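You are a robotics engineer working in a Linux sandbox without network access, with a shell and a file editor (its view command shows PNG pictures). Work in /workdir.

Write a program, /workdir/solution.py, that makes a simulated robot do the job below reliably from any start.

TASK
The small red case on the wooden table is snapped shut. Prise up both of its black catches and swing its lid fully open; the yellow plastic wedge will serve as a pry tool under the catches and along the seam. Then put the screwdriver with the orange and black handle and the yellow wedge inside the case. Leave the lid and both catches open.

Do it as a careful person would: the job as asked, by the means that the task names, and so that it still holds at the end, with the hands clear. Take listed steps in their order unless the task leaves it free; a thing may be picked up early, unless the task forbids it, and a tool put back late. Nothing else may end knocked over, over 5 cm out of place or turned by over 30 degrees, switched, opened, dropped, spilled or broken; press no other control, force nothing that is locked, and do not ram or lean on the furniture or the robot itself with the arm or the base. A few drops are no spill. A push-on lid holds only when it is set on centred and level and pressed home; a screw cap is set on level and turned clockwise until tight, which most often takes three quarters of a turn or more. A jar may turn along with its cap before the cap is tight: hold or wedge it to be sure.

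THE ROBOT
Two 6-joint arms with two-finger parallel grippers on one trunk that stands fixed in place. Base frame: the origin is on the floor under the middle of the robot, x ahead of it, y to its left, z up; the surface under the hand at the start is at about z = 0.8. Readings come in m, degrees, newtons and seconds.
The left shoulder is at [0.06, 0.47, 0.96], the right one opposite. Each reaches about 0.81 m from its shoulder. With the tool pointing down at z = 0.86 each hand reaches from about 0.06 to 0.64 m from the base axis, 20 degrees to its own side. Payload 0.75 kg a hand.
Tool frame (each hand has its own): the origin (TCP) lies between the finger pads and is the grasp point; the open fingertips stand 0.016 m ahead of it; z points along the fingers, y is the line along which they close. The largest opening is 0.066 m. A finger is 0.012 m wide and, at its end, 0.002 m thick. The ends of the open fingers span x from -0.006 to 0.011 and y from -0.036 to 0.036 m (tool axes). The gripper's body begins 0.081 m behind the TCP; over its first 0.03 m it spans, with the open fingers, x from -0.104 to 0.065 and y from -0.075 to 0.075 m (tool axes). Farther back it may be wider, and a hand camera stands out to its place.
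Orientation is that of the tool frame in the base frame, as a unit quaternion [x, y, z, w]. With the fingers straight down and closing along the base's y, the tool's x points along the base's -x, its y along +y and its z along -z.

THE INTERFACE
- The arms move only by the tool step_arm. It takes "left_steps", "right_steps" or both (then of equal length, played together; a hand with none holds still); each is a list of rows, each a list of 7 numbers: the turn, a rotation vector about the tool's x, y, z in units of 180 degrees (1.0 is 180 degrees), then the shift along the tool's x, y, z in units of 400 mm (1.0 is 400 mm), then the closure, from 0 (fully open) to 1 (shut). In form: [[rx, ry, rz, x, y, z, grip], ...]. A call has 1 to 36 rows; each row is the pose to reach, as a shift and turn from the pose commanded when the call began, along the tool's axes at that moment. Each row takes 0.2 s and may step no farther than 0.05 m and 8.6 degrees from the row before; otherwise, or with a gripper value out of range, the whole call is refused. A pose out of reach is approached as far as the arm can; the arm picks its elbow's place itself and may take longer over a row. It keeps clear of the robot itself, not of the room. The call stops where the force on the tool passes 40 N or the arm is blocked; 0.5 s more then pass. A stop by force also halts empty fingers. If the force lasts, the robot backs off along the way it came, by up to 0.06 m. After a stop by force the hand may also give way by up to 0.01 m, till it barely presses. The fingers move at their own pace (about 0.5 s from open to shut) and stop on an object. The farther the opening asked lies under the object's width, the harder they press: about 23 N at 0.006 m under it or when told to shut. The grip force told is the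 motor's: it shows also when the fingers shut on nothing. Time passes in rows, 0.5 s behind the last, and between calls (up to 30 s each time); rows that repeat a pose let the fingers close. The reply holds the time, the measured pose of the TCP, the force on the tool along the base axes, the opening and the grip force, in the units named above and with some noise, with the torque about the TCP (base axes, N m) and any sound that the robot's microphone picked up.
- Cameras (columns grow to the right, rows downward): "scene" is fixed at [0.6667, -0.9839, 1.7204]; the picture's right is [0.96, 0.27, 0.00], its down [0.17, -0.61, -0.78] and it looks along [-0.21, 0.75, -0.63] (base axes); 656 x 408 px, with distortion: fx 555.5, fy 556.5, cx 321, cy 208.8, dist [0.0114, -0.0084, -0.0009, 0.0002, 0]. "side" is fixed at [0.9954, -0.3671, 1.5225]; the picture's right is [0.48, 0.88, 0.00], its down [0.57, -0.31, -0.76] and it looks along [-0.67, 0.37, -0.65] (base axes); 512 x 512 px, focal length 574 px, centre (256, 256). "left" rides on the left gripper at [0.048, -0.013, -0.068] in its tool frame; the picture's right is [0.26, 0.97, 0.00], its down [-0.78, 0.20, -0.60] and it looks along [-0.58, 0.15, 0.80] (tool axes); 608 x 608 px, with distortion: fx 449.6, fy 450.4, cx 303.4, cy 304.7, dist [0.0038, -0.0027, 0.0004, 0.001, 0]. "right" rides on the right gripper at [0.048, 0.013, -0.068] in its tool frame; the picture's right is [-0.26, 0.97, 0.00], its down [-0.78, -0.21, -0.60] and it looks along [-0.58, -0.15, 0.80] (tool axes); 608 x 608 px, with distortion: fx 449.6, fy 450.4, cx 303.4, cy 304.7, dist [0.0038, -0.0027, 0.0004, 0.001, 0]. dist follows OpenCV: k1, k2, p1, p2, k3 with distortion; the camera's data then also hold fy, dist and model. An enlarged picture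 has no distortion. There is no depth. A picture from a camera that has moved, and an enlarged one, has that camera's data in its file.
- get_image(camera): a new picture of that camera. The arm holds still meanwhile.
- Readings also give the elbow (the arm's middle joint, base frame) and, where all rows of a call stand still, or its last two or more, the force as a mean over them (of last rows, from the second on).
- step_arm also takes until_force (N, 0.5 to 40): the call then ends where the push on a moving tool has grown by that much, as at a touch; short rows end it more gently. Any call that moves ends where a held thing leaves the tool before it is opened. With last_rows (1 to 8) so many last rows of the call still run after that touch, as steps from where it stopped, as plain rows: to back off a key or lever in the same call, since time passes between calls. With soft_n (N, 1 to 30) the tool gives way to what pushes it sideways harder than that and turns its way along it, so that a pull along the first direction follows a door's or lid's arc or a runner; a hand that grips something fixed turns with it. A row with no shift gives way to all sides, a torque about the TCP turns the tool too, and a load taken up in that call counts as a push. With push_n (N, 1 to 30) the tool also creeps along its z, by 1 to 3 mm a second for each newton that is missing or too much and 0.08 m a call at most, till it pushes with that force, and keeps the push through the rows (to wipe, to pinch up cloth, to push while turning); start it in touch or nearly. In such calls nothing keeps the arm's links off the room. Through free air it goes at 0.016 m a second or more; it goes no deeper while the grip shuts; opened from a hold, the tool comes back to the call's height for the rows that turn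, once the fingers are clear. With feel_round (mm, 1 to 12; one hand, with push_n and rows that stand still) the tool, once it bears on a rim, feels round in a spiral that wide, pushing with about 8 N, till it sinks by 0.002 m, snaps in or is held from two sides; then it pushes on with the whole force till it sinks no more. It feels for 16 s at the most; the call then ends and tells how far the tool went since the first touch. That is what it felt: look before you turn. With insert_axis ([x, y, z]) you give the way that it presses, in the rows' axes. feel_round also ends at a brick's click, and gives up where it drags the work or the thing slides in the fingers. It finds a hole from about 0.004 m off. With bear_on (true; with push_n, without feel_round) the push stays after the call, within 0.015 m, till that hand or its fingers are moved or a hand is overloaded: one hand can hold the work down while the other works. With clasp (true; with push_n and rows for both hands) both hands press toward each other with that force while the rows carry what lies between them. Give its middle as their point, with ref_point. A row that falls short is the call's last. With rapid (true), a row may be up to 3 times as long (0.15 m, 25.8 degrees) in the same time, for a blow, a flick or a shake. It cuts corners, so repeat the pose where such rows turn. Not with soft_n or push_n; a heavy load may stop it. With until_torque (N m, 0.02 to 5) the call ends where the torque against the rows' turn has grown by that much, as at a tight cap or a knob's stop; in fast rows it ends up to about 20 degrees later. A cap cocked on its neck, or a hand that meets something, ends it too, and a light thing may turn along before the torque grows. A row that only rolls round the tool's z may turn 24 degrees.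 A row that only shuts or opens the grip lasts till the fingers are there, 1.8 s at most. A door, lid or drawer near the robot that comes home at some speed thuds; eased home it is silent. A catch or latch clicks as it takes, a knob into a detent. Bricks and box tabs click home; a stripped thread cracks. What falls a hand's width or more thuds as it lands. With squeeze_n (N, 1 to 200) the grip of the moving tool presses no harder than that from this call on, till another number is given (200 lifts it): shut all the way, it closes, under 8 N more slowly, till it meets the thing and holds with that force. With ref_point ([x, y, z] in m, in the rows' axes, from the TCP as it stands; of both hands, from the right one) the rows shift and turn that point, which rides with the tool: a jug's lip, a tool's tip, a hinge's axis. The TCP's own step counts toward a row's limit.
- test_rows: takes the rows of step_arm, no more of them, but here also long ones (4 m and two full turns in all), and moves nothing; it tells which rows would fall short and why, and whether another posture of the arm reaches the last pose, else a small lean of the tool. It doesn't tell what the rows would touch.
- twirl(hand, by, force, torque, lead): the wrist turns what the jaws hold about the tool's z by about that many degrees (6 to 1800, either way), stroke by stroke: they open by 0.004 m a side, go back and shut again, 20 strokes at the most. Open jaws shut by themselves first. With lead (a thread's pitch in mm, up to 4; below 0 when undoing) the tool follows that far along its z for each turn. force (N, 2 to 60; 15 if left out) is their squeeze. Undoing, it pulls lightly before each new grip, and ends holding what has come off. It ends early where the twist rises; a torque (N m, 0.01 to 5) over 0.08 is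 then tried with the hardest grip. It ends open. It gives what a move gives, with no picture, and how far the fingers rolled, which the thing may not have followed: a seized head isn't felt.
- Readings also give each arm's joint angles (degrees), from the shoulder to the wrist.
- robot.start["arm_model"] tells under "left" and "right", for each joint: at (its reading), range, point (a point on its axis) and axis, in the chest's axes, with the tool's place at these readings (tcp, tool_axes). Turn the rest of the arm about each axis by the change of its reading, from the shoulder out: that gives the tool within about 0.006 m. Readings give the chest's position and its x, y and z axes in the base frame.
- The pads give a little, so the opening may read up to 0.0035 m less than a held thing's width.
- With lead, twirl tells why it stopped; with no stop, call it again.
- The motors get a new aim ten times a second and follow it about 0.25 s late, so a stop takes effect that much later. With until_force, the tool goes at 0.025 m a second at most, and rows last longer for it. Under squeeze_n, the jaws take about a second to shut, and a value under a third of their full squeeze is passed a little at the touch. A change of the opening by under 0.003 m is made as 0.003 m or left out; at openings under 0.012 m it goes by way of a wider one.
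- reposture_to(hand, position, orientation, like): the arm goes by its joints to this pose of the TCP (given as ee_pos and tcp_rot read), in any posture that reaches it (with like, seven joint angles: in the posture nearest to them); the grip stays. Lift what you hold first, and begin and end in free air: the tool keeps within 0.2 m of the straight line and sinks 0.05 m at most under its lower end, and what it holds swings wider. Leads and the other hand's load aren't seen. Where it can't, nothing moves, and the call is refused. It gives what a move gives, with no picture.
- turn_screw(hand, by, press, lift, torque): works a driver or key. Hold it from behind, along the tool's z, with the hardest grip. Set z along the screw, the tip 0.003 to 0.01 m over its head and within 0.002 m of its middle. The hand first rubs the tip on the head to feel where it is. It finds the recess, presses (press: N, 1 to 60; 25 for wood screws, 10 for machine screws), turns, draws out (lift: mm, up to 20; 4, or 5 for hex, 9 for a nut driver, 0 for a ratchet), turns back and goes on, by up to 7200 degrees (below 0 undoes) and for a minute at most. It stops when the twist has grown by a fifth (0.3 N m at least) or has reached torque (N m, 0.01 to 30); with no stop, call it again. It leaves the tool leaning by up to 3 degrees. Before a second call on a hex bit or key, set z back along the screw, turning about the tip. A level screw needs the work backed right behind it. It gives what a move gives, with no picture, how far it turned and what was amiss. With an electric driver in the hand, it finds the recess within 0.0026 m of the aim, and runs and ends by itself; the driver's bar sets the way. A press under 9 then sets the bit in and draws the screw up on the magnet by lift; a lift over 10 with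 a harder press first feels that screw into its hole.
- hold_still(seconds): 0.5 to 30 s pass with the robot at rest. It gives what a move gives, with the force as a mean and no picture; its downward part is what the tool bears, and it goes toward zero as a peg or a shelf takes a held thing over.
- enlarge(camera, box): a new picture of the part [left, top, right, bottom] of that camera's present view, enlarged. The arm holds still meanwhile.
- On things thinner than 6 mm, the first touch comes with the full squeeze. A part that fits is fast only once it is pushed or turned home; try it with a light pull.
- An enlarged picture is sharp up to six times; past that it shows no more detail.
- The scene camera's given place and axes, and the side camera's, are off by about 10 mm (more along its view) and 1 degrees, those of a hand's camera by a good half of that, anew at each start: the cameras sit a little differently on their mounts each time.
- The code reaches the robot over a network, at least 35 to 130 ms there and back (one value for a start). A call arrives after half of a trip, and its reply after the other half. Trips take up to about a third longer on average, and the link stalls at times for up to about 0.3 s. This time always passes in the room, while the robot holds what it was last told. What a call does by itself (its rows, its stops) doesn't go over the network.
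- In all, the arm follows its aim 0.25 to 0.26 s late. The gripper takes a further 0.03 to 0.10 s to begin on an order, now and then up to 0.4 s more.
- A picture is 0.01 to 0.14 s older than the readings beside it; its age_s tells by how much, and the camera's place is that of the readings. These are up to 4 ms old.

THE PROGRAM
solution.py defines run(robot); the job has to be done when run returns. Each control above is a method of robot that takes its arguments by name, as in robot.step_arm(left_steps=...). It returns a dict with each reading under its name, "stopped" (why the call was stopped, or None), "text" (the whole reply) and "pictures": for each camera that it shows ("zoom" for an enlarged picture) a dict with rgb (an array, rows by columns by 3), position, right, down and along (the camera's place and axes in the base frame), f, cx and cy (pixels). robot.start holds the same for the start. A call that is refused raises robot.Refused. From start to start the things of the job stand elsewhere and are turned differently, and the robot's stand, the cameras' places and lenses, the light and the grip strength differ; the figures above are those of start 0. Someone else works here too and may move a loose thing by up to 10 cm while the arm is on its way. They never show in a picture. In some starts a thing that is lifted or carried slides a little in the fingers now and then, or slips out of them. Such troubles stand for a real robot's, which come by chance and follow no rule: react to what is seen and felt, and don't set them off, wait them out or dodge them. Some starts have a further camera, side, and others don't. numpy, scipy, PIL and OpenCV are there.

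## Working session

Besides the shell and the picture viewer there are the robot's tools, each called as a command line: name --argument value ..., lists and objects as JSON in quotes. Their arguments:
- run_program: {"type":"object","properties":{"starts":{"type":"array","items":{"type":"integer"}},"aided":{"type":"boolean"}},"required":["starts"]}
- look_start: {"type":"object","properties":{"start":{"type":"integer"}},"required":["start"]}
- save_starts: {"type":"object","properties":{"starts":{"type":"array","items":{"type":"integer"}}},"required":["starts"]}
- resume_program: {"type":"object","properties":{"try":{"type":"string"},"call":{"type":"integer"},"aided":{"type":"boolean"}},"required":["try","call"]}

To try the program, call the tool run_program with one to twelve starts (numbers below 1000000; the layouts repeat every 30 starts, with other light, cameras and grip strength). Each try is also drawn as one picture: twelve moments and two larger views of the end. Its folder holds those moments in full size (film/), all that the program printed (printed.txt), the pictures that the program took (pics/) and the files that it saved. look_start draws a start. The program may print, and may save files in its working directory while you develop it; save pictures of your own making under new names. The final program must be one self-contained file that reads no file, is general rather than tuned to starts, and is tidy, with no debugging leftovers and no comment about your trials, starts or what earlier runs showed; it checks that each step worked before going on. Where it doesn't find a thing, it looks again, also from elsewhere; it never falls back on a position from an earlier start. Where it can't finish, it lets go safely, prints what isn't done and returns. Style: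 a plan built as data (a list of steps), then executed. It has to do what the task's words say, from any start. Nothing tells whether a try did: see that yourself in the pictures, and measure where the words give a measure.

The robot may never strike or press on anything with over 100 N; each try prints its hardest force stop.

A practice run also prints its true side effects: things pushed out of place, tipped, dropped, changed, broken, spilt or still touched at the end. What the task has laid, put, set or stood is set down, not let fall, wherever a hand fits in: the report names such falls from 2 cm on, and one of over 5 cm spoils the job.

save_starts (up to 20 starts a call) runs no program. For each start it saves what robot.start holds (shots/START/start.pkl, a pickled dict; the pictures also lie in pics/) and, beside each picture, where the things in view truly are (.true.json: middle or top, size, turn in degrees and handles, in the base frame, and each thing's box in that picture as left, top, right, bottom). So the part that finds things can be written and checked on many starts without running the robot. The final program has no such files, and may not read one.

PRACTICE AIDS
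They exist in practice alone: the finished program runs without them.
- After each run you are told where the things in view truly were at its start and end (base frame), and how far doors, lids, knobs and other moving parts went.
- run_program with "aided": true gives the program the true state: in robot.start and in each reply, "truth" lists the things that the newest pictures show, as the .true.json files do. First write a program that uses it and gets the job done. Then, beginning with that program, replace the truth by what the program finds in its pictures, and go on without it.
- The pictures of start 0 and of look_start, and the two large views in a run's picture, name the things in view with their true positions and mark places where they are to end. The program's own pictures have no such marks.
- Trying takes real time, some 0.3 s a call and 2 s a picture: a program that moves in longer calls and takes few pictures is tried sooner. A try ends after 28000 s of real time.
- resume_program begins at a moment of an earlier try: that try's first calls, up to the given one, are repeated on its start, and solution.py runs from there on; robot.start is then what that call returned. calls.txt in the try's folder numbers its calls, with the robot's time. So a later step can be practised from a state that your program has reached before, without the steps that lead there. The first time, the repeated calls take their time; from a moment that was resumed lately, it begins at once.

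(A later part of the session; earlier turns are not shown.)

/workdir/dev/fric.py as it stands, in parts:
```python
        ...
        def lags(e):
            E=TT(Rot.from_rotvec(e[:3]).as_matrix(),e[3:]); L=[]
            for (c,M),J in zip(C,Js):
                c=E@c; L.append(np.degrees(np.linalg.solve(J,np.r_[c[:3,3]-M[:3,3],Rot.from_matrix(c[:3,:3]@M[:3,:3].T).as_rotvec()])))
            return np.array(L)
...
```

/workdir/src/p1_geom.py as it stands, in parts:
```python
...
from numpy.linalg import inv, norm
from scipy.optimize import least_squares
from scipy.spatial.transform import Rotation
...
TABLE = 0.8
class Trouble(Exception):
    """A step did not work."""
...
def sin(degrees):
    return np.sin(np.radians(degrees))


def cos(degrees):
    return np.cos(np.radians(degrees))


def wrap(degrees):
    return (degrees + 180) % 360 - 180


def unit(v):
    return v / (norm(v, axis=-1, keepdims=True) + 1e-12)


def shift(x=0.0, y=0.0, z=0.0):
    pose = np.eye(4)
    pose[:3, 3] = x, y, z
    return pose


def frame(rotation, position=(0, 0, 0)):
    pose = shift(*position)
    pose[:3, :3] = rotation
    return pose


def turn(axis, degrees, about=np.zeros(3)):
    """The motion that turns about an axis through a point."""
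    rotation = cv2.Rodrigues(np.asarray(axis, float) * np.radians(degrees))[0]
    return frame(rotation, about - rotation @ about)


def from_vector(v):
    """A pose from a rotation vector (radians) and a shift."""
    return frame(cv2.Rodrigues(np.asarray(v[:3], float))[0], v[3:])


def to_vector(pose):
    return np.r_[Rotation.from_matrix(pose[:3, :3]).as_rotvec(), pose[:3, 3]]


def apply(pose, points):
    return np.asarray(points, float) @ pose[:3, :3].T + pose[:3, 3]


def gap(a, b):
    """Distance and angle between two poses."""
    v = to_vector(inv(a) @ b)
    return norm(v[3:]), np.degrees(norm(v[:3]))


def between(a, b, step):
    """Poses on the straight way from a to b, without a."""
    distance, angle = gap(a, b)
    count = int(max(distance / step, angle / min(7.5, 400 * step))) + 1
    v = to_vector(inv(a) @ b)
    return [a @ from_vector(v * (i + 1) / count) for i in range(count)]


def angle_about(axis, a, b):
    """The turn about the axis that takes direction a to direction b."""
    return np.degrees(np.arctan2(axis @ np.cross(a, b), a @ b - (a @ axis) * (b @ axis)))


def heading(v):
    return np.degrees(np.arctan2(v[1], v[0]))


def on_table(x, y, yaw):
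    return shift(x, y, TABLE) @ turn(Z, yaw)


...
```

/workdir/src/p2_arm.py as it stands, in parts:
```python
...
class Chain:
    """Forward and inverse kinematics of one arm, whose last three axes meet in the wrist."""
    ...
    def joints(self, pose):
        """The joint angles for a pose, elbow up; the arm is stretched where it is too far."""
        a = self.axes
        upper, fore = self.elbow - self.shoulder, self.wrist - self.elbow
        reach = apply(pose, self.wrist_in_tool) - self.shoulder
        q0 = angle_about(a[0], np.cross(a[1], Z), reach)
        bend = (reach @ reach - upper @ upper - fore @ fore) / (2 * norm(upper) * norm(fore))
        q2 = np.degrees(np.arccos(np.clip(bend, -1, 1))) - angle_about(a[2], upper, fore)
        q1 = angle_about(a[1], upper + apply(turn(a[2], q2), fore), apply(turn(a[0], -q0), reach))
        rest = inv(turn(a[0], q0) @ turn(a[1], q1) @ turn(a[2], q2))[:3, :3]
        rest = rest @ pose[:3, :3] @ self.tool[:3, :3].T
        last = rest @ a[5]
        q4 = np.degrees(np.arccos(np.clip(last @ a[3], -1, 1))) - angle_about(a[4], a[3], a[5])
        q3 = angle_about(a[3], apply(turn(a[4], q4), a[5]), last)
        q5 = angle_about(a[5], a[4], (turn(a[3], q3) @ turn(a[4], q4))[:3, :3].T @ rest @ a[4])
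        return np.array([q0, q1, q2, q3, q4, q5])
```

View /workdir/dev/a.png

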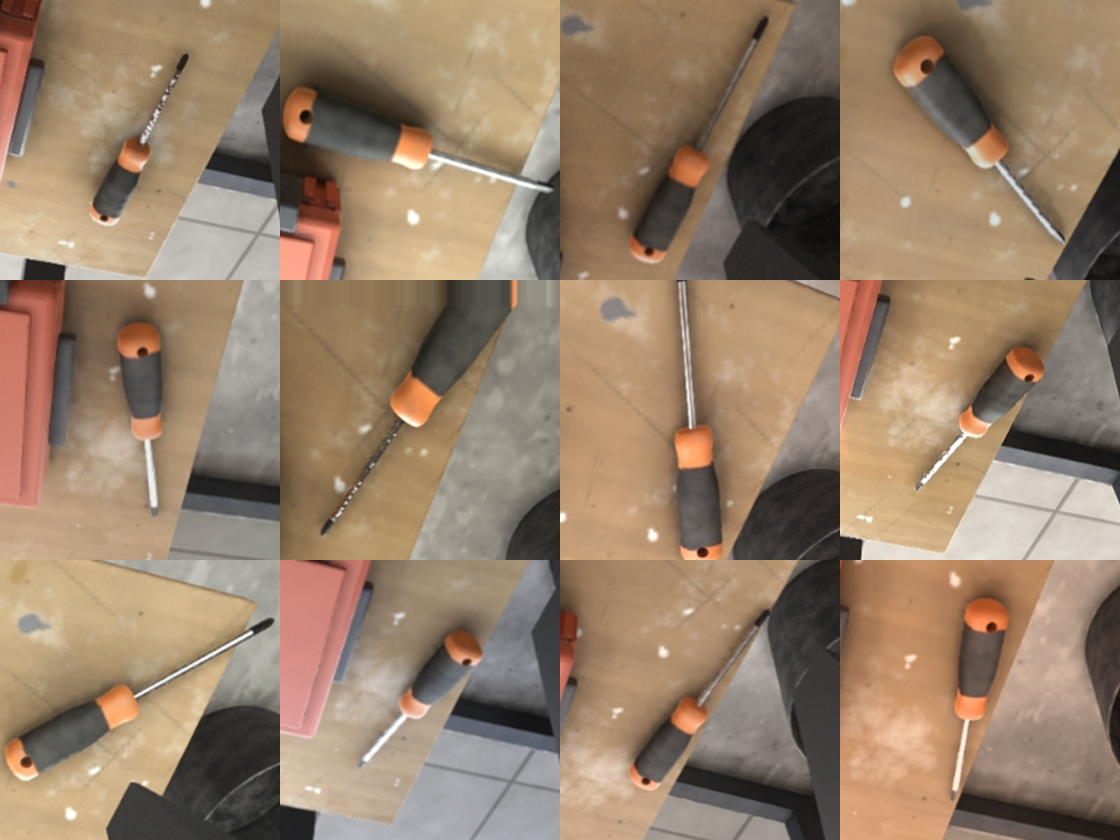

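```bash
cd /workdir && python - <<'E'
s=open('src/p2_arm.py').read()
s=s.replace(" - angle_about(a[4], a[3], a[5])\n","\n")
s=s.replace('''        return np.array([q0, q1, q2, q3, q4, q5])

''','''        return np.array([q0, q1, q2, q3, q4, q5])

    def margin(self, q):
        """How many degrees these joint angles keep from limits and singular postures."""
        low = np.maximum(self.limits[:, 0] + 2, [-180, -180, 24, -180, 10, -180])
        return min((q - low).min(), (self.limits[:, 1] - 2 - q).min())


class Arm:
    """Moves one hand to true poses, making up for the offsets, give and friction of its joints."""

    STIFFNESS = np.array([2.5, 2.8, 5.3, 1.0, 1.5, 1.0])   # N m per degree
    WIDEST = 0.066

    def __init__(self, robot, side):
        self.robot, self.side = robot, side
        self.chain = Chain(robot.start, side)
        self.offsets = np.zeros(6)                          # true less read joint angles
        self.lags = np.array([[0.12, 0.65, 0.4, 0.1, 0.25, 0.2],         # while a joint rises
                              [-0.12, -1.3, -0.45, -0.1, -0.25, -0.2]])  # and while it falls
        self.closure = 0.0
        self.read(robot.start)
        self.guess_aim()

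    def read(self, reply):
        def reading(name):
            return reply.get(f"{self.side}_{name}")

        rotation = Rotation.from_quat(reading("tcp_rot")).as_matrix()
        self.q = self.chain.joints(frame(rotation, reading("ee_pos")))
        self.force = np.array(reading("mean force") or reading("wrist_force"))
        self.opening = reading("opening")
        self.squeeze = reading("gripper_force")

    def guess_aim(self):
        """Works out the commanded pose from the motors' torque, as is needed after a stop."""
        wrist = apply(self.chain.pose(self.q), self.chain.wrist_in_tool)
        torques = self.chain.torques(self.q, self.force, wrist)
        self.aim = self.chain.pose(self.q - torques / self.STIFFNESS)

    @property
    def pose(self):
        return self.chain.pose(self.q + self.offsets)

    def joints(self, pose):
        return self.chain.joints(pose) - self.offsets

    def margin(self, *poses):
        return min(self.chain.margin(self.joints(pose)) for pose in poses)

    def bearing(self, point):
        return heading(point - self.chain.shoulder)

    def lag_scale(self, q):
        """The shoulder's friction grows with how far the arm reaches out."""
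        wrist = apply(self.chain.pose(q), self.chain.wrist_in_tool)
        return np.array([1, norm((wrist - self.chain.shoulder)[:2]) / 0.48, 1, 1, 1, 1])

    def command(self, aims, rest=1, **options):
        """Plays commanded joint angles as rows; returns False where the call was cut short."""
        poses = []
        for q in aims:
            last, pose = poses[-1] if poses else self.aim, self.chain.pose(q)
            distance, angle = gap(last, pose)
            poses += [pose] if distance < 0.049 and angle < 8.4 else between(last, pose, 0.045)
        poses += [poses[-1] if poses else self.aim] * rest
        for first in range(0, len(poses), 36):
            part = poses[first:first + 36]
            rows = [to_vector(inv(self.aim) @ pose) / np.repeat([np.pi, 0.4], 3) for pose in part]
            rows = [row.tolist() + [float(self.closure)] for row in rows]
            reply = self.robot.step_arm(**{f"{self.side}_steps": rows}, **options)
            self.read(reply)
            self.aim = part[-1]
            if reply["stopped"] or any("out of reach" in key for key in reply):
                self.guess_aim()
                return False
        return True

    def follow(self, path, push=None, free=True, **options):
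        """Goes through joint angles, each commanded ahead by the lag of its direction.

        `push` is a force (and the point where it acts, in the tool) to exert on the way.
        """
        scale = self.lag_scale(path[-1])
        rising, falling = self.lags * scale
        lag = np.clip(self.chain.joints(self.aim) - self.q, falling, rising)
        aims, last = [], self.q
        for q in path:
            level = np.where(q > last, rising, falling)
            lag = lag + (level - lag) * np.minimum(1, np.abs(q - last) / 0.15)
            aims.append(q + lag)
            if push is not None:
                point = apply(self.chain.pose(q), push[1])
                aims[-1] += self.chain.torques(q, push[0], point) / self.STIFFNESS
            last = q
        origin = self.q
        done = self.command(aims, **options)
        if done and free and push is None:
            moved = np.abs(self.q - origin) > 0.3
            for way, level in enumerate((rising, falling)):
                taught = moved & np.isclose(lag, level, atol=0.01)
                surprise = np.clip(aims[-1] - self.q - level, -0.5, 0.5)
                self.lags[way] += 0.6 * taught * surprise / scale
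        return done

    def line(self, *poses, step=0.02, **options):
        """Goes straight from pose to pose."""
        way = [self.pose]
        for pose in poses:
            way += between(way[-1], pose, step)
        path = [self.joints(pose) for pose in way[1:]]
        if min(self.chain.margin(q) for q in path) < min(-6, self.chain.margin(self.q) - 1):
            raise Trouble(f"the {self.side} hand cannot reach that far")
        return self.follow(path, **options)

    def swing(self, pose):
        """Goes to a pose by the joints, which takes the wrist the right way round."""
        goal = self.joints(pose)
        count = int(max(np.abs(goal - self.q) / [4, 4, 6, 7, 7, 7])) + 1
        return self.follow(list(np.linspace(self.q, goal, count + 1)[1:]))

    def settle(self, pose, within=0.0012):
        for _ in range(3):
            distance, angle = gap(self.pose, pose)
            if distance < within and angle < 1:
                return
            self.line(pose)

    def open_to(self, width):
        self.closure = float(np.clip(1 - width / self.WIDEST, 0, 1))
        self.command([], rest=2)

''')
open('src/p2_arm.py','w').write(s)
E
cat > src/p3_shapes.py <<'E'
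# ---------------------------------------------------------------- shapes

# Colours as (red less green, green less blue), both over brightness.
WOOD, RED, ORANGE = (0.07, 0.08), (0.22, 0.02), (0.21, 0.11)
YELLOW, GREY = (0.05, 0.26), (0.0, 0.0)


class Solid:
    """A convex part of one colour, with sample points along its edges. Given in millimetres."""

    def __init__(self, corners, colour, spacing=4):
        hull = ConvexHull(np.array(corners, float) / 1000)
        self.corners, self.colour = hull.points[hull.vertices], colour
        self.planes = np.unique(hull.equations.round(7), axis=0)
        samples = []
        for face, others in enumerate(hull.neighbors):
            for k, other in enumerate(others):
                a, b = hull.points[np.delete(hull.simplices[face], k)]
                normals = hull.equations[[face, other], :3]
                if face < other and normals[0] @ normals[1] < 0.9999:
                    count = round(1000 * norm(b - a) / spacing)
                    samples += [(a + (b - a) * (i + 0.5) / count, unit(b - a), *normals)
                                for i in range(count)]
        self.points, self.along, self.one_face, self.other_face = np.swapaxes(samples, 0, 1)

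    def hit(self, origin, rays):
        """How far each ray goes until it meets the solid."""
        closing = rays @ self.planes[:, :3].T
        reach = -(self.planes[:, :3] @ origin + self.planes[:, 3]) / (closing + 1e-12)
        enter = np.where(closing < 0, reach, 0).max(axis=1)
        leave = np.where(closing >= 0, reach, np.inf).min(axis=1)
        return np.where(enter < leave, enter, np.inf)


def block(xs, ys, zs, colour, radius=0.0, spacing=4):
    """A box with rounded edges."""
    steps = 3 if radius > 3 else 1
    ball = unit(np.array([v for v in product(range(steps + 1), repeat=3) if sum(v) == steps]))
    low, high = np.sort([xs, ys, zs], axis=1).T
    corners = [np.where(np.array(signs) > 0, high, low) + radius * (v - 1) * signs
               for signs in product((-1, 1), repeat=3) for v in ball]
    return Solid(corners, colour, spacing)


def lathe(profile, colour):
    """A round part along x, from pairs of place and radius."""
    return Solid([(x, r * cos(a), r * sin(a)) for x, r in profile for a in range(0, 360, 20)], colour)


def placed(solids, pose):
    return [(solid, pose) for solid in solids]


# The case's frame lies on the table under its middle, with x from the catches to the hinge.
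HINGE = np.array([0.0997, 0.0, 0.043])
CATCH_PIVOT = np.array([-0.0993, 0.0, 0.022])
CATCH_Y = {"left": 0.0775, "right": -0.0775}
BASE = [block((-93.6, 93.6), (-124.8, 124.8), (0, 42), RED, 1.5, 8),
        block((-94.0, -93.6), (-52.8, 52.8), (9.5, 31.6), GREY),
        block((-49.4, 49.4), (124.8, 138.4), (20.4, 32.9), GREY, 1.5),
        block((-49.4, 49.4), (-124.8, -138.4), (20.4, 32.9), GREY, 1.5)]
LID = [block((-93.9, 93.9), (-125.1, 125.1), (43, 67.7), RED, 8.4, 8),
       block((-10.3, 13.3), (-42.1, 42.1), (67.7, 69.1), GREY),
       block((-105.6, -92), (-39.7, 39.7), (53.8, 60.4), RED, 1.5)]
CATCH = [block((-101.5, -96.6), (-17.9, 17.9), (19.5, 74.8), GREY, 0.8),
         block((-101.5, -84.4), (-17.9, 17.9), (71.8, 74.8), GREY, 0.8)]

# The wedge's frame lies under its tip, with x the way that the tip points.
WEDGE = [Solid([(x, y, z) for x, top in ((0, 1.5), (-80, 14)) for y in (-11, 11) for z in (0, top)],
               YELLOW, 2)]

# The screwdriver's frame lies in the middle of its handle, with x towards the tip.
SCREWDRIVER = [lathe([(-46, 8), (-43, 13), (-36, 15.5), (-26, 16)], ORANGE),
               lathe([(-26, 16), (-8, 16), (12, 14), (32, 11)], GREY),
               lathe([(32, 11), (46, 12), (52, 11), (55, 7)], ORANGE),
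               lathe([(55, 3), (158, 3)], GREY)]

FINGER = [(x, y, z) for z, xs, ys in ((0.017, (-0.005, 0.007), (0, 0.003)),
                                      (-0.04, (-0.018, 0.026), (0.003, 0.034)))
          for x in xs for y in ys]


def lid_pose(angle):
    return turn(Y, angle, HINGE)


def catch_pose(side, angle):
    return shift(0, CATCH_Y[side]) @ turn(-Y, angle, CATCH_PIVOT)


def case_parts(pose, angles):
    parts = placed(BASE, pose) + placed(LID, pose @ lid_pose(angles["lid"]))
    for side in CATCH_Y:
        parts += placed(CATCH, pose @ catch_pose(side, angles[side]))
    return parts


E
cat > src/p4_vision.py <<'E'
# ---------------------------------------------------------------- pictures

Fit = namedtuple("Fit", "x information found share")


class View:
    """A picture as colour measures, with the camera's pose and the pixels that are hidden."""

    def __init__(self, picture):
        self.lens = np.array([[picture["f"], 0, picture["cx"]],
                              [0, picture.get("fy", picture["f"]), picture["cy"]], [0, 0, 1]])
        axes = np.transpose([picture["right"], picture["down"], picture["along"]])
        self.pose = frame(Rotation.from_matrix(axes).as_matrix(), picture["position"])
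        self.rgb = cv2.undistort(picture["rgb"], self.lens, np.array(picture.get("dist", [0.0] * 5)))
        soft = cv2.GaussianBlur(self.rgb.astype(np.float32), (0, 0), 0.8)
        self.colour = -np.diff(soft, axis=2) / (soft.sum(axis=2, keepdims=True) + 30)
        self.light = soft.max(axis=2) / 255
        self.clear = np.ones(self.light.shape, np.float32)

    def pixels(self, points):
        seen = apply(inv(self.pose), points) @ self.lens.T
        return seen[..., :2] / np.maximum(seen[..., 2:], 1e-3)

    def rays(self, pixels):
        return np.c_[pixels, np.ones(len(pixels))] @ inv(self.lens).T @ self.pose[:3, :3].T

    @staticmethod
    def sample(image, pixels):
        return cv2.remap(image, pixels.astype(np.float32), None, cv2.INTER_LINEAR)

    def cover(self, shapes, spare):
        """The pixels of convex shapes, each given by its corners, and those near them."""
        mask = np.zeros(self.clear.shape, np.uint8)
        for corners in shapes:
            outline = cv2.convexHull(np.clip(self.pixels(corners), -9000, 9000).astype(np.int32))
            cv2.fillConvexPoly(mask, outline, 1)
            cv2.polylines(mask, [outline], True, 1, 2 * spare)
        return mask > 0

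    def hide(self, parts, spare=8):
        self.clear[self.cover([apply(pose, solid.corners) for solid, pose in parts], spare)] = 0

    def hide_fingers(self, tool, opening):
        fingers = [apply(tool, (np.array(FINGER) + opening / 2 * Y) * [1, side, 1]) for side in (1, -1)]
        dull = (self.light < 0.3) | (self.colour.sum(axis=2) < 0.09)
        hidden = (self.cover(fingers, 40) & dull).astype(np.uint8)
        hidden = cv2.morphologyEx(hidden, cv2.MORPH_OPEN, np.ones((5, 5)))
        self.clear[cv2.dilate(hidden, np.ones((9, 9))) > 0] = 0

    def likeness(self, colour):
        """From 1 where the picture has this colour to -1 where it has not."""
        a, b = self.colour[..., 0], self.colour[..., 1]
        measure = {RED: a - b - 0.06, ORANGE: a - 0.135, YELLOW: b - 0.3 * a - 0.135,
                   GREY: np.minimum(0.11 - a - b, 0.4 * (0.5 - self.light))}[colour]
        return np.clip(measure / 0.04, -1, 1) * self.clear


class Outline:
    """Where a view should show the edges of some placed solids, and between which colours."""

    def __init__(self, view, parts):
        self.view, eye, rows = view, view.pose[:3, 3], []
        for index, (solid, pose) in enumerate(parts):
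            sight = solid.points - apply(inv(pose), eye)
            rim = (sight * solid.one_face).sum(1) * (sight * solid.other_face).sum(1) < 0
            out = np.cross(sight, solid.along)
            out *= np.sign((out * (solid.one_face + solid.other_face)).sum(1))[:, None]
            out = unit((out @ pose[:3, :3].T @ view.pose[:3, :3])[:, :2])
            rows.append(np.c_[np.full(len(out), index), solid.points, out][rim])
        rows = np.vstack(rows)
        self.owner, self.local, self.out = rows[:, 0].astype(int), rows[:, 1:4], rows[:, 4:]
        self.at = self.project(parts)
        self.keep(np.abs(self.at - view.lens[:2, 2]).max(axis=1) < 450)
        inner, outer, beyond = (self.first_met(parts, self.at + d * self.out) for d in (-1.5, 2, 4))
        colours = np.array([solid.colour for solid, _ in parts] + [WOOD])
        self.change = unit(colours[inner] - colours[outer])
        same_beyond = (colours[outer] == colours[beyond]).all(axis=1)
        self.keep((inner == self.owner) & self.change.any(axis=1) & same_beyond)

    def keep(self, chosen):
        for name, values in vars(self).items():
            if isinstance(values, np.ndarray):
                setattr(self, name, values[chosen])

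    def project(self, parts):
        poses = np.array([pose for _, pose in parts])[self.owner]
        return self.view.pixels(np.einsum("nij,nj->ni", poses[:, :3, :3], self.local) + poses[:, :3, 3])

    def first_met(self, parts, pixels):
        eye, rays = self.view.pose[:3, 3], self.view.rays(pixels)
        depths = [solid.hit(apply(inv(pose), eye), rays @ pose[:3, :3]) for solid, pose in parts]
        return np.argmin(depths + [np.full(len(rays), 1e3)], axis=0)

    def contrast(self, pixels, width):
        """How much the colour changes in the expected way across the edges, were they there."""
        across = width * self.out[:, None]
        colour = cv2.GaussianBlur(self.view.colour, (0, 0), 0.6 * width)
        step = View.sample(colour, pixels - across) - View.sample(colour, pixels + across)
        seen = View.sample(self.view.clear, pixels - across) * View.sample(self.view.clear, pixels + across)
        return (step * self.change[:, None]).sum(axis=2) * (seen > 0.99), seen > 0.99

    def snap(self, reach):
        """Finds each edge within so many pixels: where it is, how surely, and whether in sight."""
        steps, width = np.arange(-reach, reach + 1.0), 1 + reach / 6
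        contrast, seen = self.contrast(self.at[:, None] + steps[:, None] * self.out[:, None], width)
        best = (contrast * (1 - 0.4 * (steps / reach) ** 2)).argmax(axis=1)
        peak = contrast[np.arange(len(best)), best]
        mass = np.maximum(contrast - 0.6 * peak[:, None], 0)
        mass *= np.abs(steps - steps[best][:, None]) <= 2 * width
        offset = (mass * steps).sum(axis=1) / (mass.sum(axis=1) + 1e-9)
        seen = seen[:, reach - 2:reach + 3].all(axis=1)
        sure = np.clip((peak - 0.015) / 0.05, 0, 1) * seen * (np.abs(steps[best]) < reach)
        return self.at + offset[:, None] * self.out, sure, seen


def align(views, build, guess, spread, reaches=(18, 14, 9, 6, 4, 4), first=None):
    """Fits the values x for which the parts build(x) lie on the edges that the views show."""
    guess, spread = np.array(guess, float), np.array(spread, float)
    x = guess if first is None else first
    for reach in reaches:
        outlines = [Outline(view, build(x)) for view in views]
        outlines = [outline for outline in outlines if len(outline.at)]
        if not outlines:
            return Fit(x, np.zeros((len(x), len(x))), 0, 0.0)
        found, sure, seen = (np.concatenate(v) for v in zip(*(o.snap(reach) for o in outlines)))
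        out = np.concatenate([outline.out for outline in outlines])

        def misses(values):
            parts = build(values)
            return ((found - np.concatenate([o.project(parts) for o in outlines])) * out).sum(axis=1)

        miss = left = misses(x)
        slope = np.transpose([(miss - misses(x + d)) / d.sum() for d in np.diag(spread / 100)])
        for _ in range(4):
            weighted = slope.T * sure / (1 + (4 * left / reach) ** 2) / 8
            step = np.linalg.solve(weighted @ slope + np.diag(spread ** -2),
                                   weighted @ miss + (guess - x) / spread ** 2)
            left = miss - slope @ step
        x = x + step
    good = int(((sure > 0.3) & (np.abs(left) < 2)).sum())
    return Fit(x, weighted @ slope, good, good / max(seen.sum(), 1))


def rough_shift(view, parts, reach=90):
    """The turn of the camera, as a rotation vector, that lays the parts best onto the picture."""
    outline, centre = Outline(view, parts), view.lens[:2, 2]
    if not len(outline.at):
        return np.zeros(3)
    outline.keep(slice(None, None, len(outline.at) // 200 + 1))
    turns = np.radians(np.linspace(-1, 1, 45) * np.degrees(reach / view.lens[0, 0]))
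    turns = np.array(list(product(turns, turns, np.radians([-4, 0, 4]))))
    rays = np.c_[outline.at, np.ones(len(outline.at))] @ inv(view.lens).T
    moved = np.einsum("kij,nj->nki", Rotation.from_rotvec(turns).as_matrix(), rays)
    contrast, _ = outline.contrast(moved[..., :2] / moved[..., 2:] * np.diag(view.lens)[:2] + centre, 6)
    return turns[np.clip(contrast, -0.03, 0.08).sum(axis=0).argmax()]


def search(views, solids, height, yaws, cell=0.003, rim=0.012):
    """Matches a thing's top view against the table: the best score and its x, y and yaw."""
    xs, ys = np.arange(0.15, 0.8, cell), np.arange(-0.62, 0.5, cell)
    ground = np.stack(np.meshgrid(xs, ys, [TABLE + height], indexing="xy"), axis=-1)[:, :, 0]
    pixels = [view.pixels(ground) for view in views]
    seen = np.maximum(sum(View.sample(v.clear, p) for v, p in zip(views, pixels)), 1)
    maps = {colour: sum(View.sample(v.likeness(colour), p) for v, p in zip(views, pixels)) / seen
            for colour in {solid.colour for solid in solids}}
    half = int((max(norm(solid.corners[:, :2], axis=1).max() for solid in solids) + rim) / cell) + 2
    around = cv2.getStructuringElement(cv2.MORPH_ELLIPSE, (2 * int(rim / cell) + 1,) * 2)
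    best = (-np.inf, None)
    for yaw in yaws:
        score = 0
        for colour, likeness in maps.items():
            inside = np.zeros((2 * half + 1,) * 2, np.float32)
            for solid in solids:
                if solid.colour == colour:
                    corners = apply(turn(Z, yaw), solid.corners)[:, :2] / cell + half
                    cv2.fillConvexPoly(inside, cv2.convexHull(np.rint(corners).astype(np.int32)), 1)
            outside = cv2.dilate(inside, around) - inside
            pattern = inside / inside.sum() - outside / outside.sum()
            score = score + cv2.filter2D(likeness, -1, pattern, borderType=cv2.BORDER_CONSTANT)
        row, column = np.unravel_index(score.argmax(), score.shape)
        if score.max() / (2 * len(maps)) > best[0]:
            best = (score.max() / (2 * len(maps)), np.array([xs[column], ys[row], yaw]))
    return best


E
sed -i 's/^from scipy.optimize import least_squares$/from scipy.spatial import ConvexHull/' src/p1_geom.py
cat > dev/load.py <<'E'
import glob,pickle,json,time,sys
exec(compile(''.join(open(f).read() for f in sorted(glob.glob('/workdir/src/p*.py'))),'/workdir/dev/built.py','exec'))
open('/workdir/dev/built.py','w').write(''.join(open(f).read() for f in sorted(glob.glob('/workdir/src/p*.py'))))
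np.set_printoptions(precision=3,suppress=True,linewidth=170)
def readpose(r,h): return frame(Rotation.from_quat(r[h+'_tcp_rot']).as_matrix(),r[h+'_ee_pos'])
def drawfit(view,parts,im=None):
    if im is None:
        im=view.rgb[:,:,::-1].copy(); im[view.clear==0]=im[view.clear==0]//2+np.array([60,0,0],np.uint8)
    o=Outline(view,parts)
    if len(o.at):
        f,sure,seen=o.snap(4); d=np.abs(((f-o.at)*o.out).sum(1))
        for u,w,r,s in zip(o.at,sure,d,seen):
            cv2.circle(im,tuple(int(v*16) for v in np.clip(u,-999,2000)),20,(0,255,0) if w>.3 and r<2 else (255,0,255) if s else (255,200,0),-1,cv2.LINE_AA,4)
    return im
def montage(ims,cols,size,out='/workdir/dev/a.png'):
    R=[]
    for im in ims:
        h,w=im.shape[:2]; s=size/max(h,w); im=cv2.resize(im,(int(w*s),int(h*s)),interpolation=cv2.INTER_AREA if s<1 else cv2.INTER_CUBIC)
        R.append(cv2.copyMakeBorder(im,0,size-im.shape[0],0,size-im.shape[1],0))
    while len(R)%cols: R.append(R[0]*0)
    cv2.imwrite(out,np.vstack([np.hstack(R[i:i+cols]) for i in range(0,len(R),cols)]))
E
cat > dev/t7.py <<'E'
from load import *
for s in range(20):
    st=pickle.load(open(f'shots/{s}/start.pkl','rb')); th={}; V={}
    for c,p in st['pictures'].items():
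        for t in json.load(open(f'shots/{s}/pics/000_{c}.true.json'))['things']: th[t['name']]=t
        V[c]=View(p)
        if c in('left','right'): V[c].hide_fingers(readpose(st,c),.066)
    t=time.time(); out=[]
    sc,x=search(list(V.values()),BASE[:1],.055,range(-30,31,10),cell=.005,rim=.03); out+=[round(sc,2),((x[:2]-th['bit case']['centre'][:2])*1000).round(),x[2]]
    for name,solids,h,cams,off in(('tile wedge',WEDGE,.007,('scene','side','right'),-.04),('cross screwdriver',SCREWDRIVER[:3],.018,('scene','side','left'),.056)):
        out.append('|')
        for c in cams:
            sc,x=search([V[c]],solids,h,range(0,360 if h>.01 else 180,15)); p=apply(on_table(*x),[off,0,0])
            e=norm(p[:2]-th[name]['centre'][:2])*1000; out.append(f'{sc:.2f} {e:4.0f} {wrap(x[2]-th[name]["yaw"]):4.0f};')
    print(s,*out,round(time.time()-t,1))
E
python dev/t7.py
```

```text
0 0.66 [-23. -10.] 0.0 | 0.79   43    7; 0.81   10    7; 0.75   38    7; | 0.48  105 -160; 0.55   19    5; 0.45   28    5; 0.7
1 0.56 [10.  9.] 0.0 | 0.80   12 -179; 0.87   14 -179; 0.69   28 -179; | 0.50  103  169; 0.56   17    4; 0.74   18    4; 0.7
2 0.63 [-5.  4.] 0.0 | 0.74   17   -3; 0.83    8   -3; 0.82   10   -3; | 0.68   15   -8; 0.56   11    7; 0.68    6    7; 0.7
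3 0.68 [ -5. -10.] 0.0 | 0.84   14    7; 0.78   13   -8; 0.78   13   -8; | 0.41    8    1; 0.64    8    1; 0.64   20    1; 0.7
4 0.64 [ 0. -8.] 0.0 | 0.79    5    9; 0.81   14    9; 0.35   15  -81; | 0.62    5   -7; 0.30  337   -7; 0.26  282 -112; 0.7
5 0.46 [-20.   8.] 0.0 | 0.78   26  170; 0.74   18  170; 0.86   24 -175; | 0.59   32    0; 0.47   25  -15; 0.58   80 -180; 0.7
6 0.69 [-15.  12.] 0.0 | 0.84   14    4; 0.77   16    4; 0.86    6    4; | 0.55   24    1; 0.67   20    1; 0.48   99  166; 0.7
7 0.49 [  2. -10.] 0.0 | 0.68    5  157; 0.82   26 -173; 0.84   15 -173; | 0.36   10    3; 0.40  167  -12; 0.60   35    3; 0.7
8 0.65 [5. 2.] 0.0 | 0.81   27    1; 0.81   16    1; 0.81   13    1; | 0.70   16   -2; 0.49   89  178; 0.53    1   -2; 0.7
9 0.61 [13. 20.] 0.0 | 0.75   37  177; 0.89    4  177; 0.51   63 -168; | 0.46   24    1; 0.52    5    1; 0.63   17    1; 0.7
10 0.67 [5. 9.] 0.0 | 0.79   25 -178; 0.84   15 -178; 0.87   21 -178; | 0.60   14   -2; 0.51   11   -2; 0.49   16   -2; 0.7
11 0.57 [-5. 38.] 0.0 | 0.76   38   -5; 0.80   28   -5; 0.86   43   -5; | 0.66   28   -5; 0.53  106  175; 0.52   23   -5; 0.7
12 0.62 [-10.   6.] 0.0 | 0.80   11   -5; 0.78    2   -5; 0.85   11   -5; | 0.62   18    5; 0.58   11  -10; 0.55  118  170; 0.7
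13 0.67 [-6. -5.] 0.0 | 0.83    6  174; 0.67   11  174; 0.77   25  174; | 0.40   12   -8; 0.62   16   -8; 0.45   24   -8; 0.7
14 0.59 [-5.  2.] 0.0 | 0.84   12   -1; 0.90   10   -1; 0.78   43   -1; | 0.47  105  173; 0.66  107 -172; 0.47   24    8; 0.7
15 0.61 [ 0. 15.] 0.0 | 0.85    9   -5; 0.72   17 -170; 0.80   15   -5; | 0.44   14    4; 0.62   10    4; 0.44  185   94; 0.7
16 0.59 [-6.  5.] 0.0 | 0.78   12    3; 0.61   12 -162; 0.33  213  -72; | 0.39   22    3; 0.57   11    3; 0.51   38    3; 0.7
17 0.68 [  5. -18.] 0.0 | 0.77   42  174; 0.83    5  174; 0.68    6 -171; | 0.52   27   -5; 0.56  113 -170; 0.67   17   -5; 0.7
18 0.67 [-3. -5.] 0.0 | 0.63   19  179; 0.91    5  179; 0.75   49  179; | 0.61   18   -1; 0.32    9   -1; 0.50   18   -1; 0.7
19 0.63 [-2.  5.] 0.0 | 0.74    3 -167; 0.78   32  178; 0.53   22  178; | 0.66    4    1; 0.61   11    1; 0.29  201  -14; 0.7
```

```bash
cd /workdir && cat > src/p5_world.py <<'E'
# ---------------------------------------------------------------- what is known of the scene

class World:
    """Keeps the cameras' and arms' errors and the case's place in one Kalman filter."""

    JOINT_ERRORS = [1.0, 1.0, 1.0, 2.5, 2.5, 2.5]
    HAND_MOUNT_ERRORS = [0.009, 0.009, 0.009, 0.004, 0.004, 0.009]
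    FIXED_MOUNT_ERRORS = [0.017, 0.017, 0.017, 0.01, 0.01, 0.025]
    SIGHTING_ERRORS = np.array([0.002, 0.002, 0.002, 0.0005, 0.0005, 0.0007])

    def __init__(self, robot):
        self.robot = robot
        self.arms = {side: Arm(robot, side) for side in ("left", "right")}
        self.fixed = [name for name in robot.start["pictures"] if name not in self.arms]
        self.mounts = {side: inv(arm.pose) @ View(robot.start["pictures"][side]).pose
                       for side, arm in self.arms.items()}
        self.slots, errors = {}, [0.0] * 3
        for name in robot.start["pictures"]:
            self.slots[name] = np.arange(12) + len(errors)
            errors += (self.JOINT_ERRORS + self.HAND_MOUNT_ERRORS if name in self.arms
                       else [0.0] * 6 + self.FIXED_MOUNT_ERRORS)
        self.state, self.doubt = np.zeros(len(errors)), np.diag(errors) ** 2
        self.angles = {"lid": 0.0, "left": 0.0, "right": 0.0}

    @property
    def case(self):
        return on_table(*self.state[:3])

    def case_parts(self, **angles):
        return case_parts(self.case, {**self.angles, **angles})

    def doubt_case(self, distance, angle):
        self.doubt[:3, :3] += np.diag([distance, distance, angle]) ** 2

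    def mount(self, side):
        return self.mounts[side] @ from_vector(self.state[self.slots[side][6:]])

    def camera_pose(self, view, state):
        errors, pose = state[self.slots[view.camera]], view.given
        if view.camera in self.arms:
            chain, mount = self.arms[view.camera].chain, self.mounts[view.camera]
            pose = chain.pose(chain.joints(pose @ inv(mount)) + errors[:6]) @ mount
        return pose @ from_vector(errors[6:])

    def look(self, camera):
        view = View(self.robot.get_image(camera=camera)["pictures"][camera], camera)
        view.pose = self.camera_pose(view, self.state)
        if camera in self.arms:
            view.hide_fingers(view.pose @ inv(self.mount(camera)), self.arms[camera].opening)
        return view

    def search_case(self, views):
        score, place = search(views, BASE[:1], 0.055, range(-40, 41, 10), cell=0.005, rim=0.03)
        if score > 0.3:
            self.state[:3] = place
            self.doubt_case(0.03, 8)
        return score > 0.3

    def predict(self, view, state):
        """The case as the camera should see it, and how that changes with the state."""
        def seen(values):
            return inv(self.camera_pose(view, values)) @ on_table(*values[:3])

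        here, slope = seen(state), np.zeros((6, len(state)))
        for i in np.r_[:3, self.slots[view.camera]]:
            slope[:, i] = to_vector(seen(state + 1e-4 * np.eye(len(state))[i]) @ inv(here)) / 1e-4
        return here, slope

    def sight_case(self, view):
        """Fits the case to a view and learns from it; returns whether it was found."""
        expected, slope = self.predict(view, self.state)
        spread = 2 * np.sqrt(np.diag(slope @ self.doubt @ slope.T)) + 4 * self.SIGHTING_ERRORS

        def build(x):
            return case_parts(view.pose @ from_vector(x) @ expected, self.angles)

        fit = align([view], build, np.zeros(6), spread)
        if fit.share < 0.8:
            first = np.r_[rough_shift(view, build(np.zeros(6))), 0, 0, 0]
            wide = align([view], build, first, np.maximum(spread, [0.08] * 3 + [0.02] * 3), first=first)
            fit = wide if wide.share > fit.share + 0.1 and wide.found > fit.found else fit
        if fit.share < 0.6 or fit.found < 40:
            return False
        self.learn(view, from_vector(fit.x) @ expected, fit.information)
        view.pose = self.camera_pose(view, self.state)
        return True

    def learn(self, view, seen, information):
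        noise = inv(information + np.eye(6)) + np.diag(self.SIGHTING_ERRORS ** 2)
        if view.camera in self.arms:
            joints = self.slots[view.camera][:6]
            self.doubt[joints, joints] += 0.03 ** 2
        expected, slope = self.predict(view, self.state)
        surprise = to_vector(seen @ inv(expected))
        if surprise @ np.linalg.solve(slope @ self.doubt @ slope.T + noise, surprise) > 40:
            self.doubt_case(0.03, 10)
        state = self.state
        for _ in range(3):
            expected, slope = self.predict(view, state)
            gain = self.doubt @ slope.T @ inv(slope @ self.doubt @ slope.T + noise)
            state = self.state + gain @ (to_vector(seen @ inv(expected)) + slope @ (state - self.state))
        self.state, self.doubt = state, self.doubt - gain @ slope @ self.doubt
        for side, arm in self.arms.items():
            arm.offsets = state[self.slots[side][:6]]


E
python - <<'E'
s=open('/workdir/src/p4_vision.py').read()
s=s.replace("    def __init__(self, picture):\n        self.lens","    def __init__(self, picture, camera=None):\n        self.camera = camera\n        self.lens")
s=s.replace("        self.pose = frame(Rotation.from_matrix(axes).as_matrix(), picture[\"position\"])\n","        self.given = self.pose = frame(Rotation.from_matrix(axes).as_matrix(), picture[\"position\"])\n")
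open('/workdir/src/p4_vision.py','w').write(s)
E
cat > dev/t8.py <<'E'
from load import *
class Fake:
    def get_image(s,camera): return dict(pictures={camera:s.p})
s=int(sys.argv[1]); R=Fake(); R.start=pickle.load(open(f'runs/009_start{s}/moves.pkl','rb'))['start']; L=pickle.load(open(f'runs/009_start{s}/log.pkl','rb'))
W=World(R); V=[]
for c,p in R.start['pictures'].items(): R.p=p; V.append(W.look(c))
W.search_case(V); print(W.state[:3]); ims=[]
ol=World.learn
def learn(self,view,seen,info):
    e,sl=self.predict(view,self.state); su=to_vector(seen@inv(e)); n=inv(info+np.eye(6))+np.diag(self.SIGHTING_ERRORS**2)
    a=np.array([-.05,0,.065]); print('  innov mm',((apply(seen,a)-apply(e,a))*1000).round(1),'deg',np.degrees(su[:3]).round(1),'chi',round(su@np.linalg.solve(sl@self.doubt@sl.T+n,su)),end=' ')
    ol(self,view,seen,info)
World.learn=learn
oa=align
def align(*a,**k):
    f=oa(*a,**k); print(f'[{f.found} {f.share:.2f}]',end=''); return f
for p in [dict(p,cam=c) for c,p in R.start['pictures'].items()]+L:
    R.p=p; t=time.time(); v=W.look(p['cam']); print(p['cam'],end=' '); ok=W.sight_case(v); print(ok,round(time.time()-t,2)); ims.append(drawfit(v,W.case_parts()))
print(W.state[:3],[t['centre'] for t in L[0]['truth'] if t['name']=='bit case'])
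for c in W.slots: x=W.state[W.slots[c]]; sd=np.sqrt(np.diag(W.doubt))[W.slots[c]]; k=np.repeat([1,57.3,1000],[6,3,3]); print(c,(x*k).round(1),(sd*k).round(1))
montage(ims[:12],4,400)
E
python dev/t8.py 1
```

```text
[0.48  0.005 0.   ]
scene   innov mm [  6.5 -11.4  12.7] deg [ 0.1 -0.1 -1.4] chi 1 True 0.09
right   innov mm [-15.7  24.7  19.5] deg [-2.5 -3.1  2. ] chi 2 True 0.4
left   innov mm [ 4.1 -5.8 -6.9] deg [ 1.6  1.2 -0.8] chi 1 True 0.15
side   innov mm [10.1 -6.3 -0.1] deg [0.4 0.7 0.9] chi 1 True 0.09
right   innov mm [  5.5 -12.   -0.5] deg [ 0.3  0.6 -1.9] chi 6 True 0.37
right   innov mm [ 0.2  0.1 -0.3] deg [-0.1  0.3  0.1] chi 0 True 0.36
right   innov mm [ 2.6  2.  -1. ] deg [-0.3  0.4  0. ] chi 3 True 0.37
right   innov mm [-0.1  0.5  0.1] deg [ 0.1 -0.   0.1] chi 0 True 0.37
right   innov mm [ 1.3 -0.2  0.3] deg [ 0.2  0.1 -0. ] chi 1 True 0.41
right   innov mm [-0.4  0.1  1. ] deg [-0.2  0.   0. ] chi 1 True 0.35
right   innov mm [ 0.  -0.7 -0.5] deg [-0.4  0.1 -0.1] chi 2 True 0.35
right   innov mm [-1.5 -0.1  2. ] deg [-0.3 -0.1 -0.1] chi 3 True 0.15
right   innov mm [ 1.3 -1.5  0.5] deg [ 0.2  0.2 -0.2] chi 3 True 0.15
right   innov mm [ 0.1 -0.4  2.1] deg [-0.2 -0.2  0.4] chi 8 True 0.16
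right   innov mm [ 0.3 -0.2  0.1] deg [-0.1 -0.2 -0.1] chi 1 True 0.16
right   innov mm [-0.9 -0.3 -0.1] deg [-0.1 -0.3 -0.1] chi 2 True 0.15
right   innov mm [ 0.2 -0.3 -1.6] deg [-0.2 -0.2 -0.1] chi 2 True 0.16
right   innov mm [ 0.1 -0.1  1. ] deg [-0.4 -0.1  0.1] chi 2 True 0.16
left   innov mm [ -2.1 -11.1  -3.1] deg [ 0.7 -0.9  0.2] chi 6 True 0.43
left   innov mm [ 1.4 -1.3 -1. ] deg [-0.2  0.1  0.1] chi 1 True 0.44
left   innov mm [-0.3 -0.4 -0.2] deg [-0.5 -0.3 -0.2] chi 2 True 0.44
left   innov mm [-0.3 -0.7  0.8] deg [ 0.1 -0.2  0. ] chi 0 True 0.38
left   innov mm [0.6 0.9 0.7] deg [ 0.5  0.1 -0.2] chi 3 True 0.38
left   innov mm [-0.8 -0.3 -0.3] deg [ 0.  0. -0.] chi 1 True 0.19
left   innov mm [-0.1  0.2 -1.1] deg [ 0.2 -0.2  0.1] chi 2 True 0.44
left   innov mm [ 0.1 -0.5  1. ] deg [-0.3  0.3 -0.2] chi 2 True 0.19
left   innov mm [-0.  -0.6  1.2] deg [-0.1 -0.1 -0.1] chi 3 True 0.18
left   innov mm [-0.4  0.   0.1] deg [0.1 0.  0. ] chi 0 True 0.18
left   innov mm [0.2 0.1 0.3] deg [-0.   0.1 -0.1] chi 0 True 0.17
left   innov mm [0.1 0.1 0.1] deg [-0.  -0.1 -0. ] chi 0 True 0.18
left   innov mm [0.2 0.1 0.8] deg [-0.1  0.1 -0. ] chi 1 True 0.17
left   innov mm [ 0.  -0.4  0.2] deg [-0.  0. -0.] chi 0 True 0.17
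[ 0.471 -0.002  0.189] [[0.47, -0.004, 0.821]]
scene [ 0.   0.   0.   0.   0.   0.  -0.2 -0.2  1.2 -4.9  2.5 -3.8] [0.  0.  0.  0.  0.  0.  0.4 0.5 0.3 7.  6.5 3.1]
right [-1.7 -0.1  0.1  4.6 -0.1 -2.3 -0.4  0.  -0.1  1.1  0.4 -7.6] [0.1 0.2 0.3 0.1 0.2 0.5 0.1 0.3 0.4 0.7 0.8 0.8]
left [-0.2 -0.4  0.3 -0.4 -0.2 -2.3 -0.5 -0.1  0.1 -4.2  2.9  7.7] [0.1 0.2 0.3 0.1 0.2 0.5 0.1 0.3 0.4 0.6 0.7 0.9]
side [ 0.   0.   0.   0.   0.   0.  -0.3 -0.3  0.  -2.6  0.7 -0.6] [0.  0.  0.  0.  0.  0.  0.4 0.4 0.4 8.3 8.3 5.1]
```

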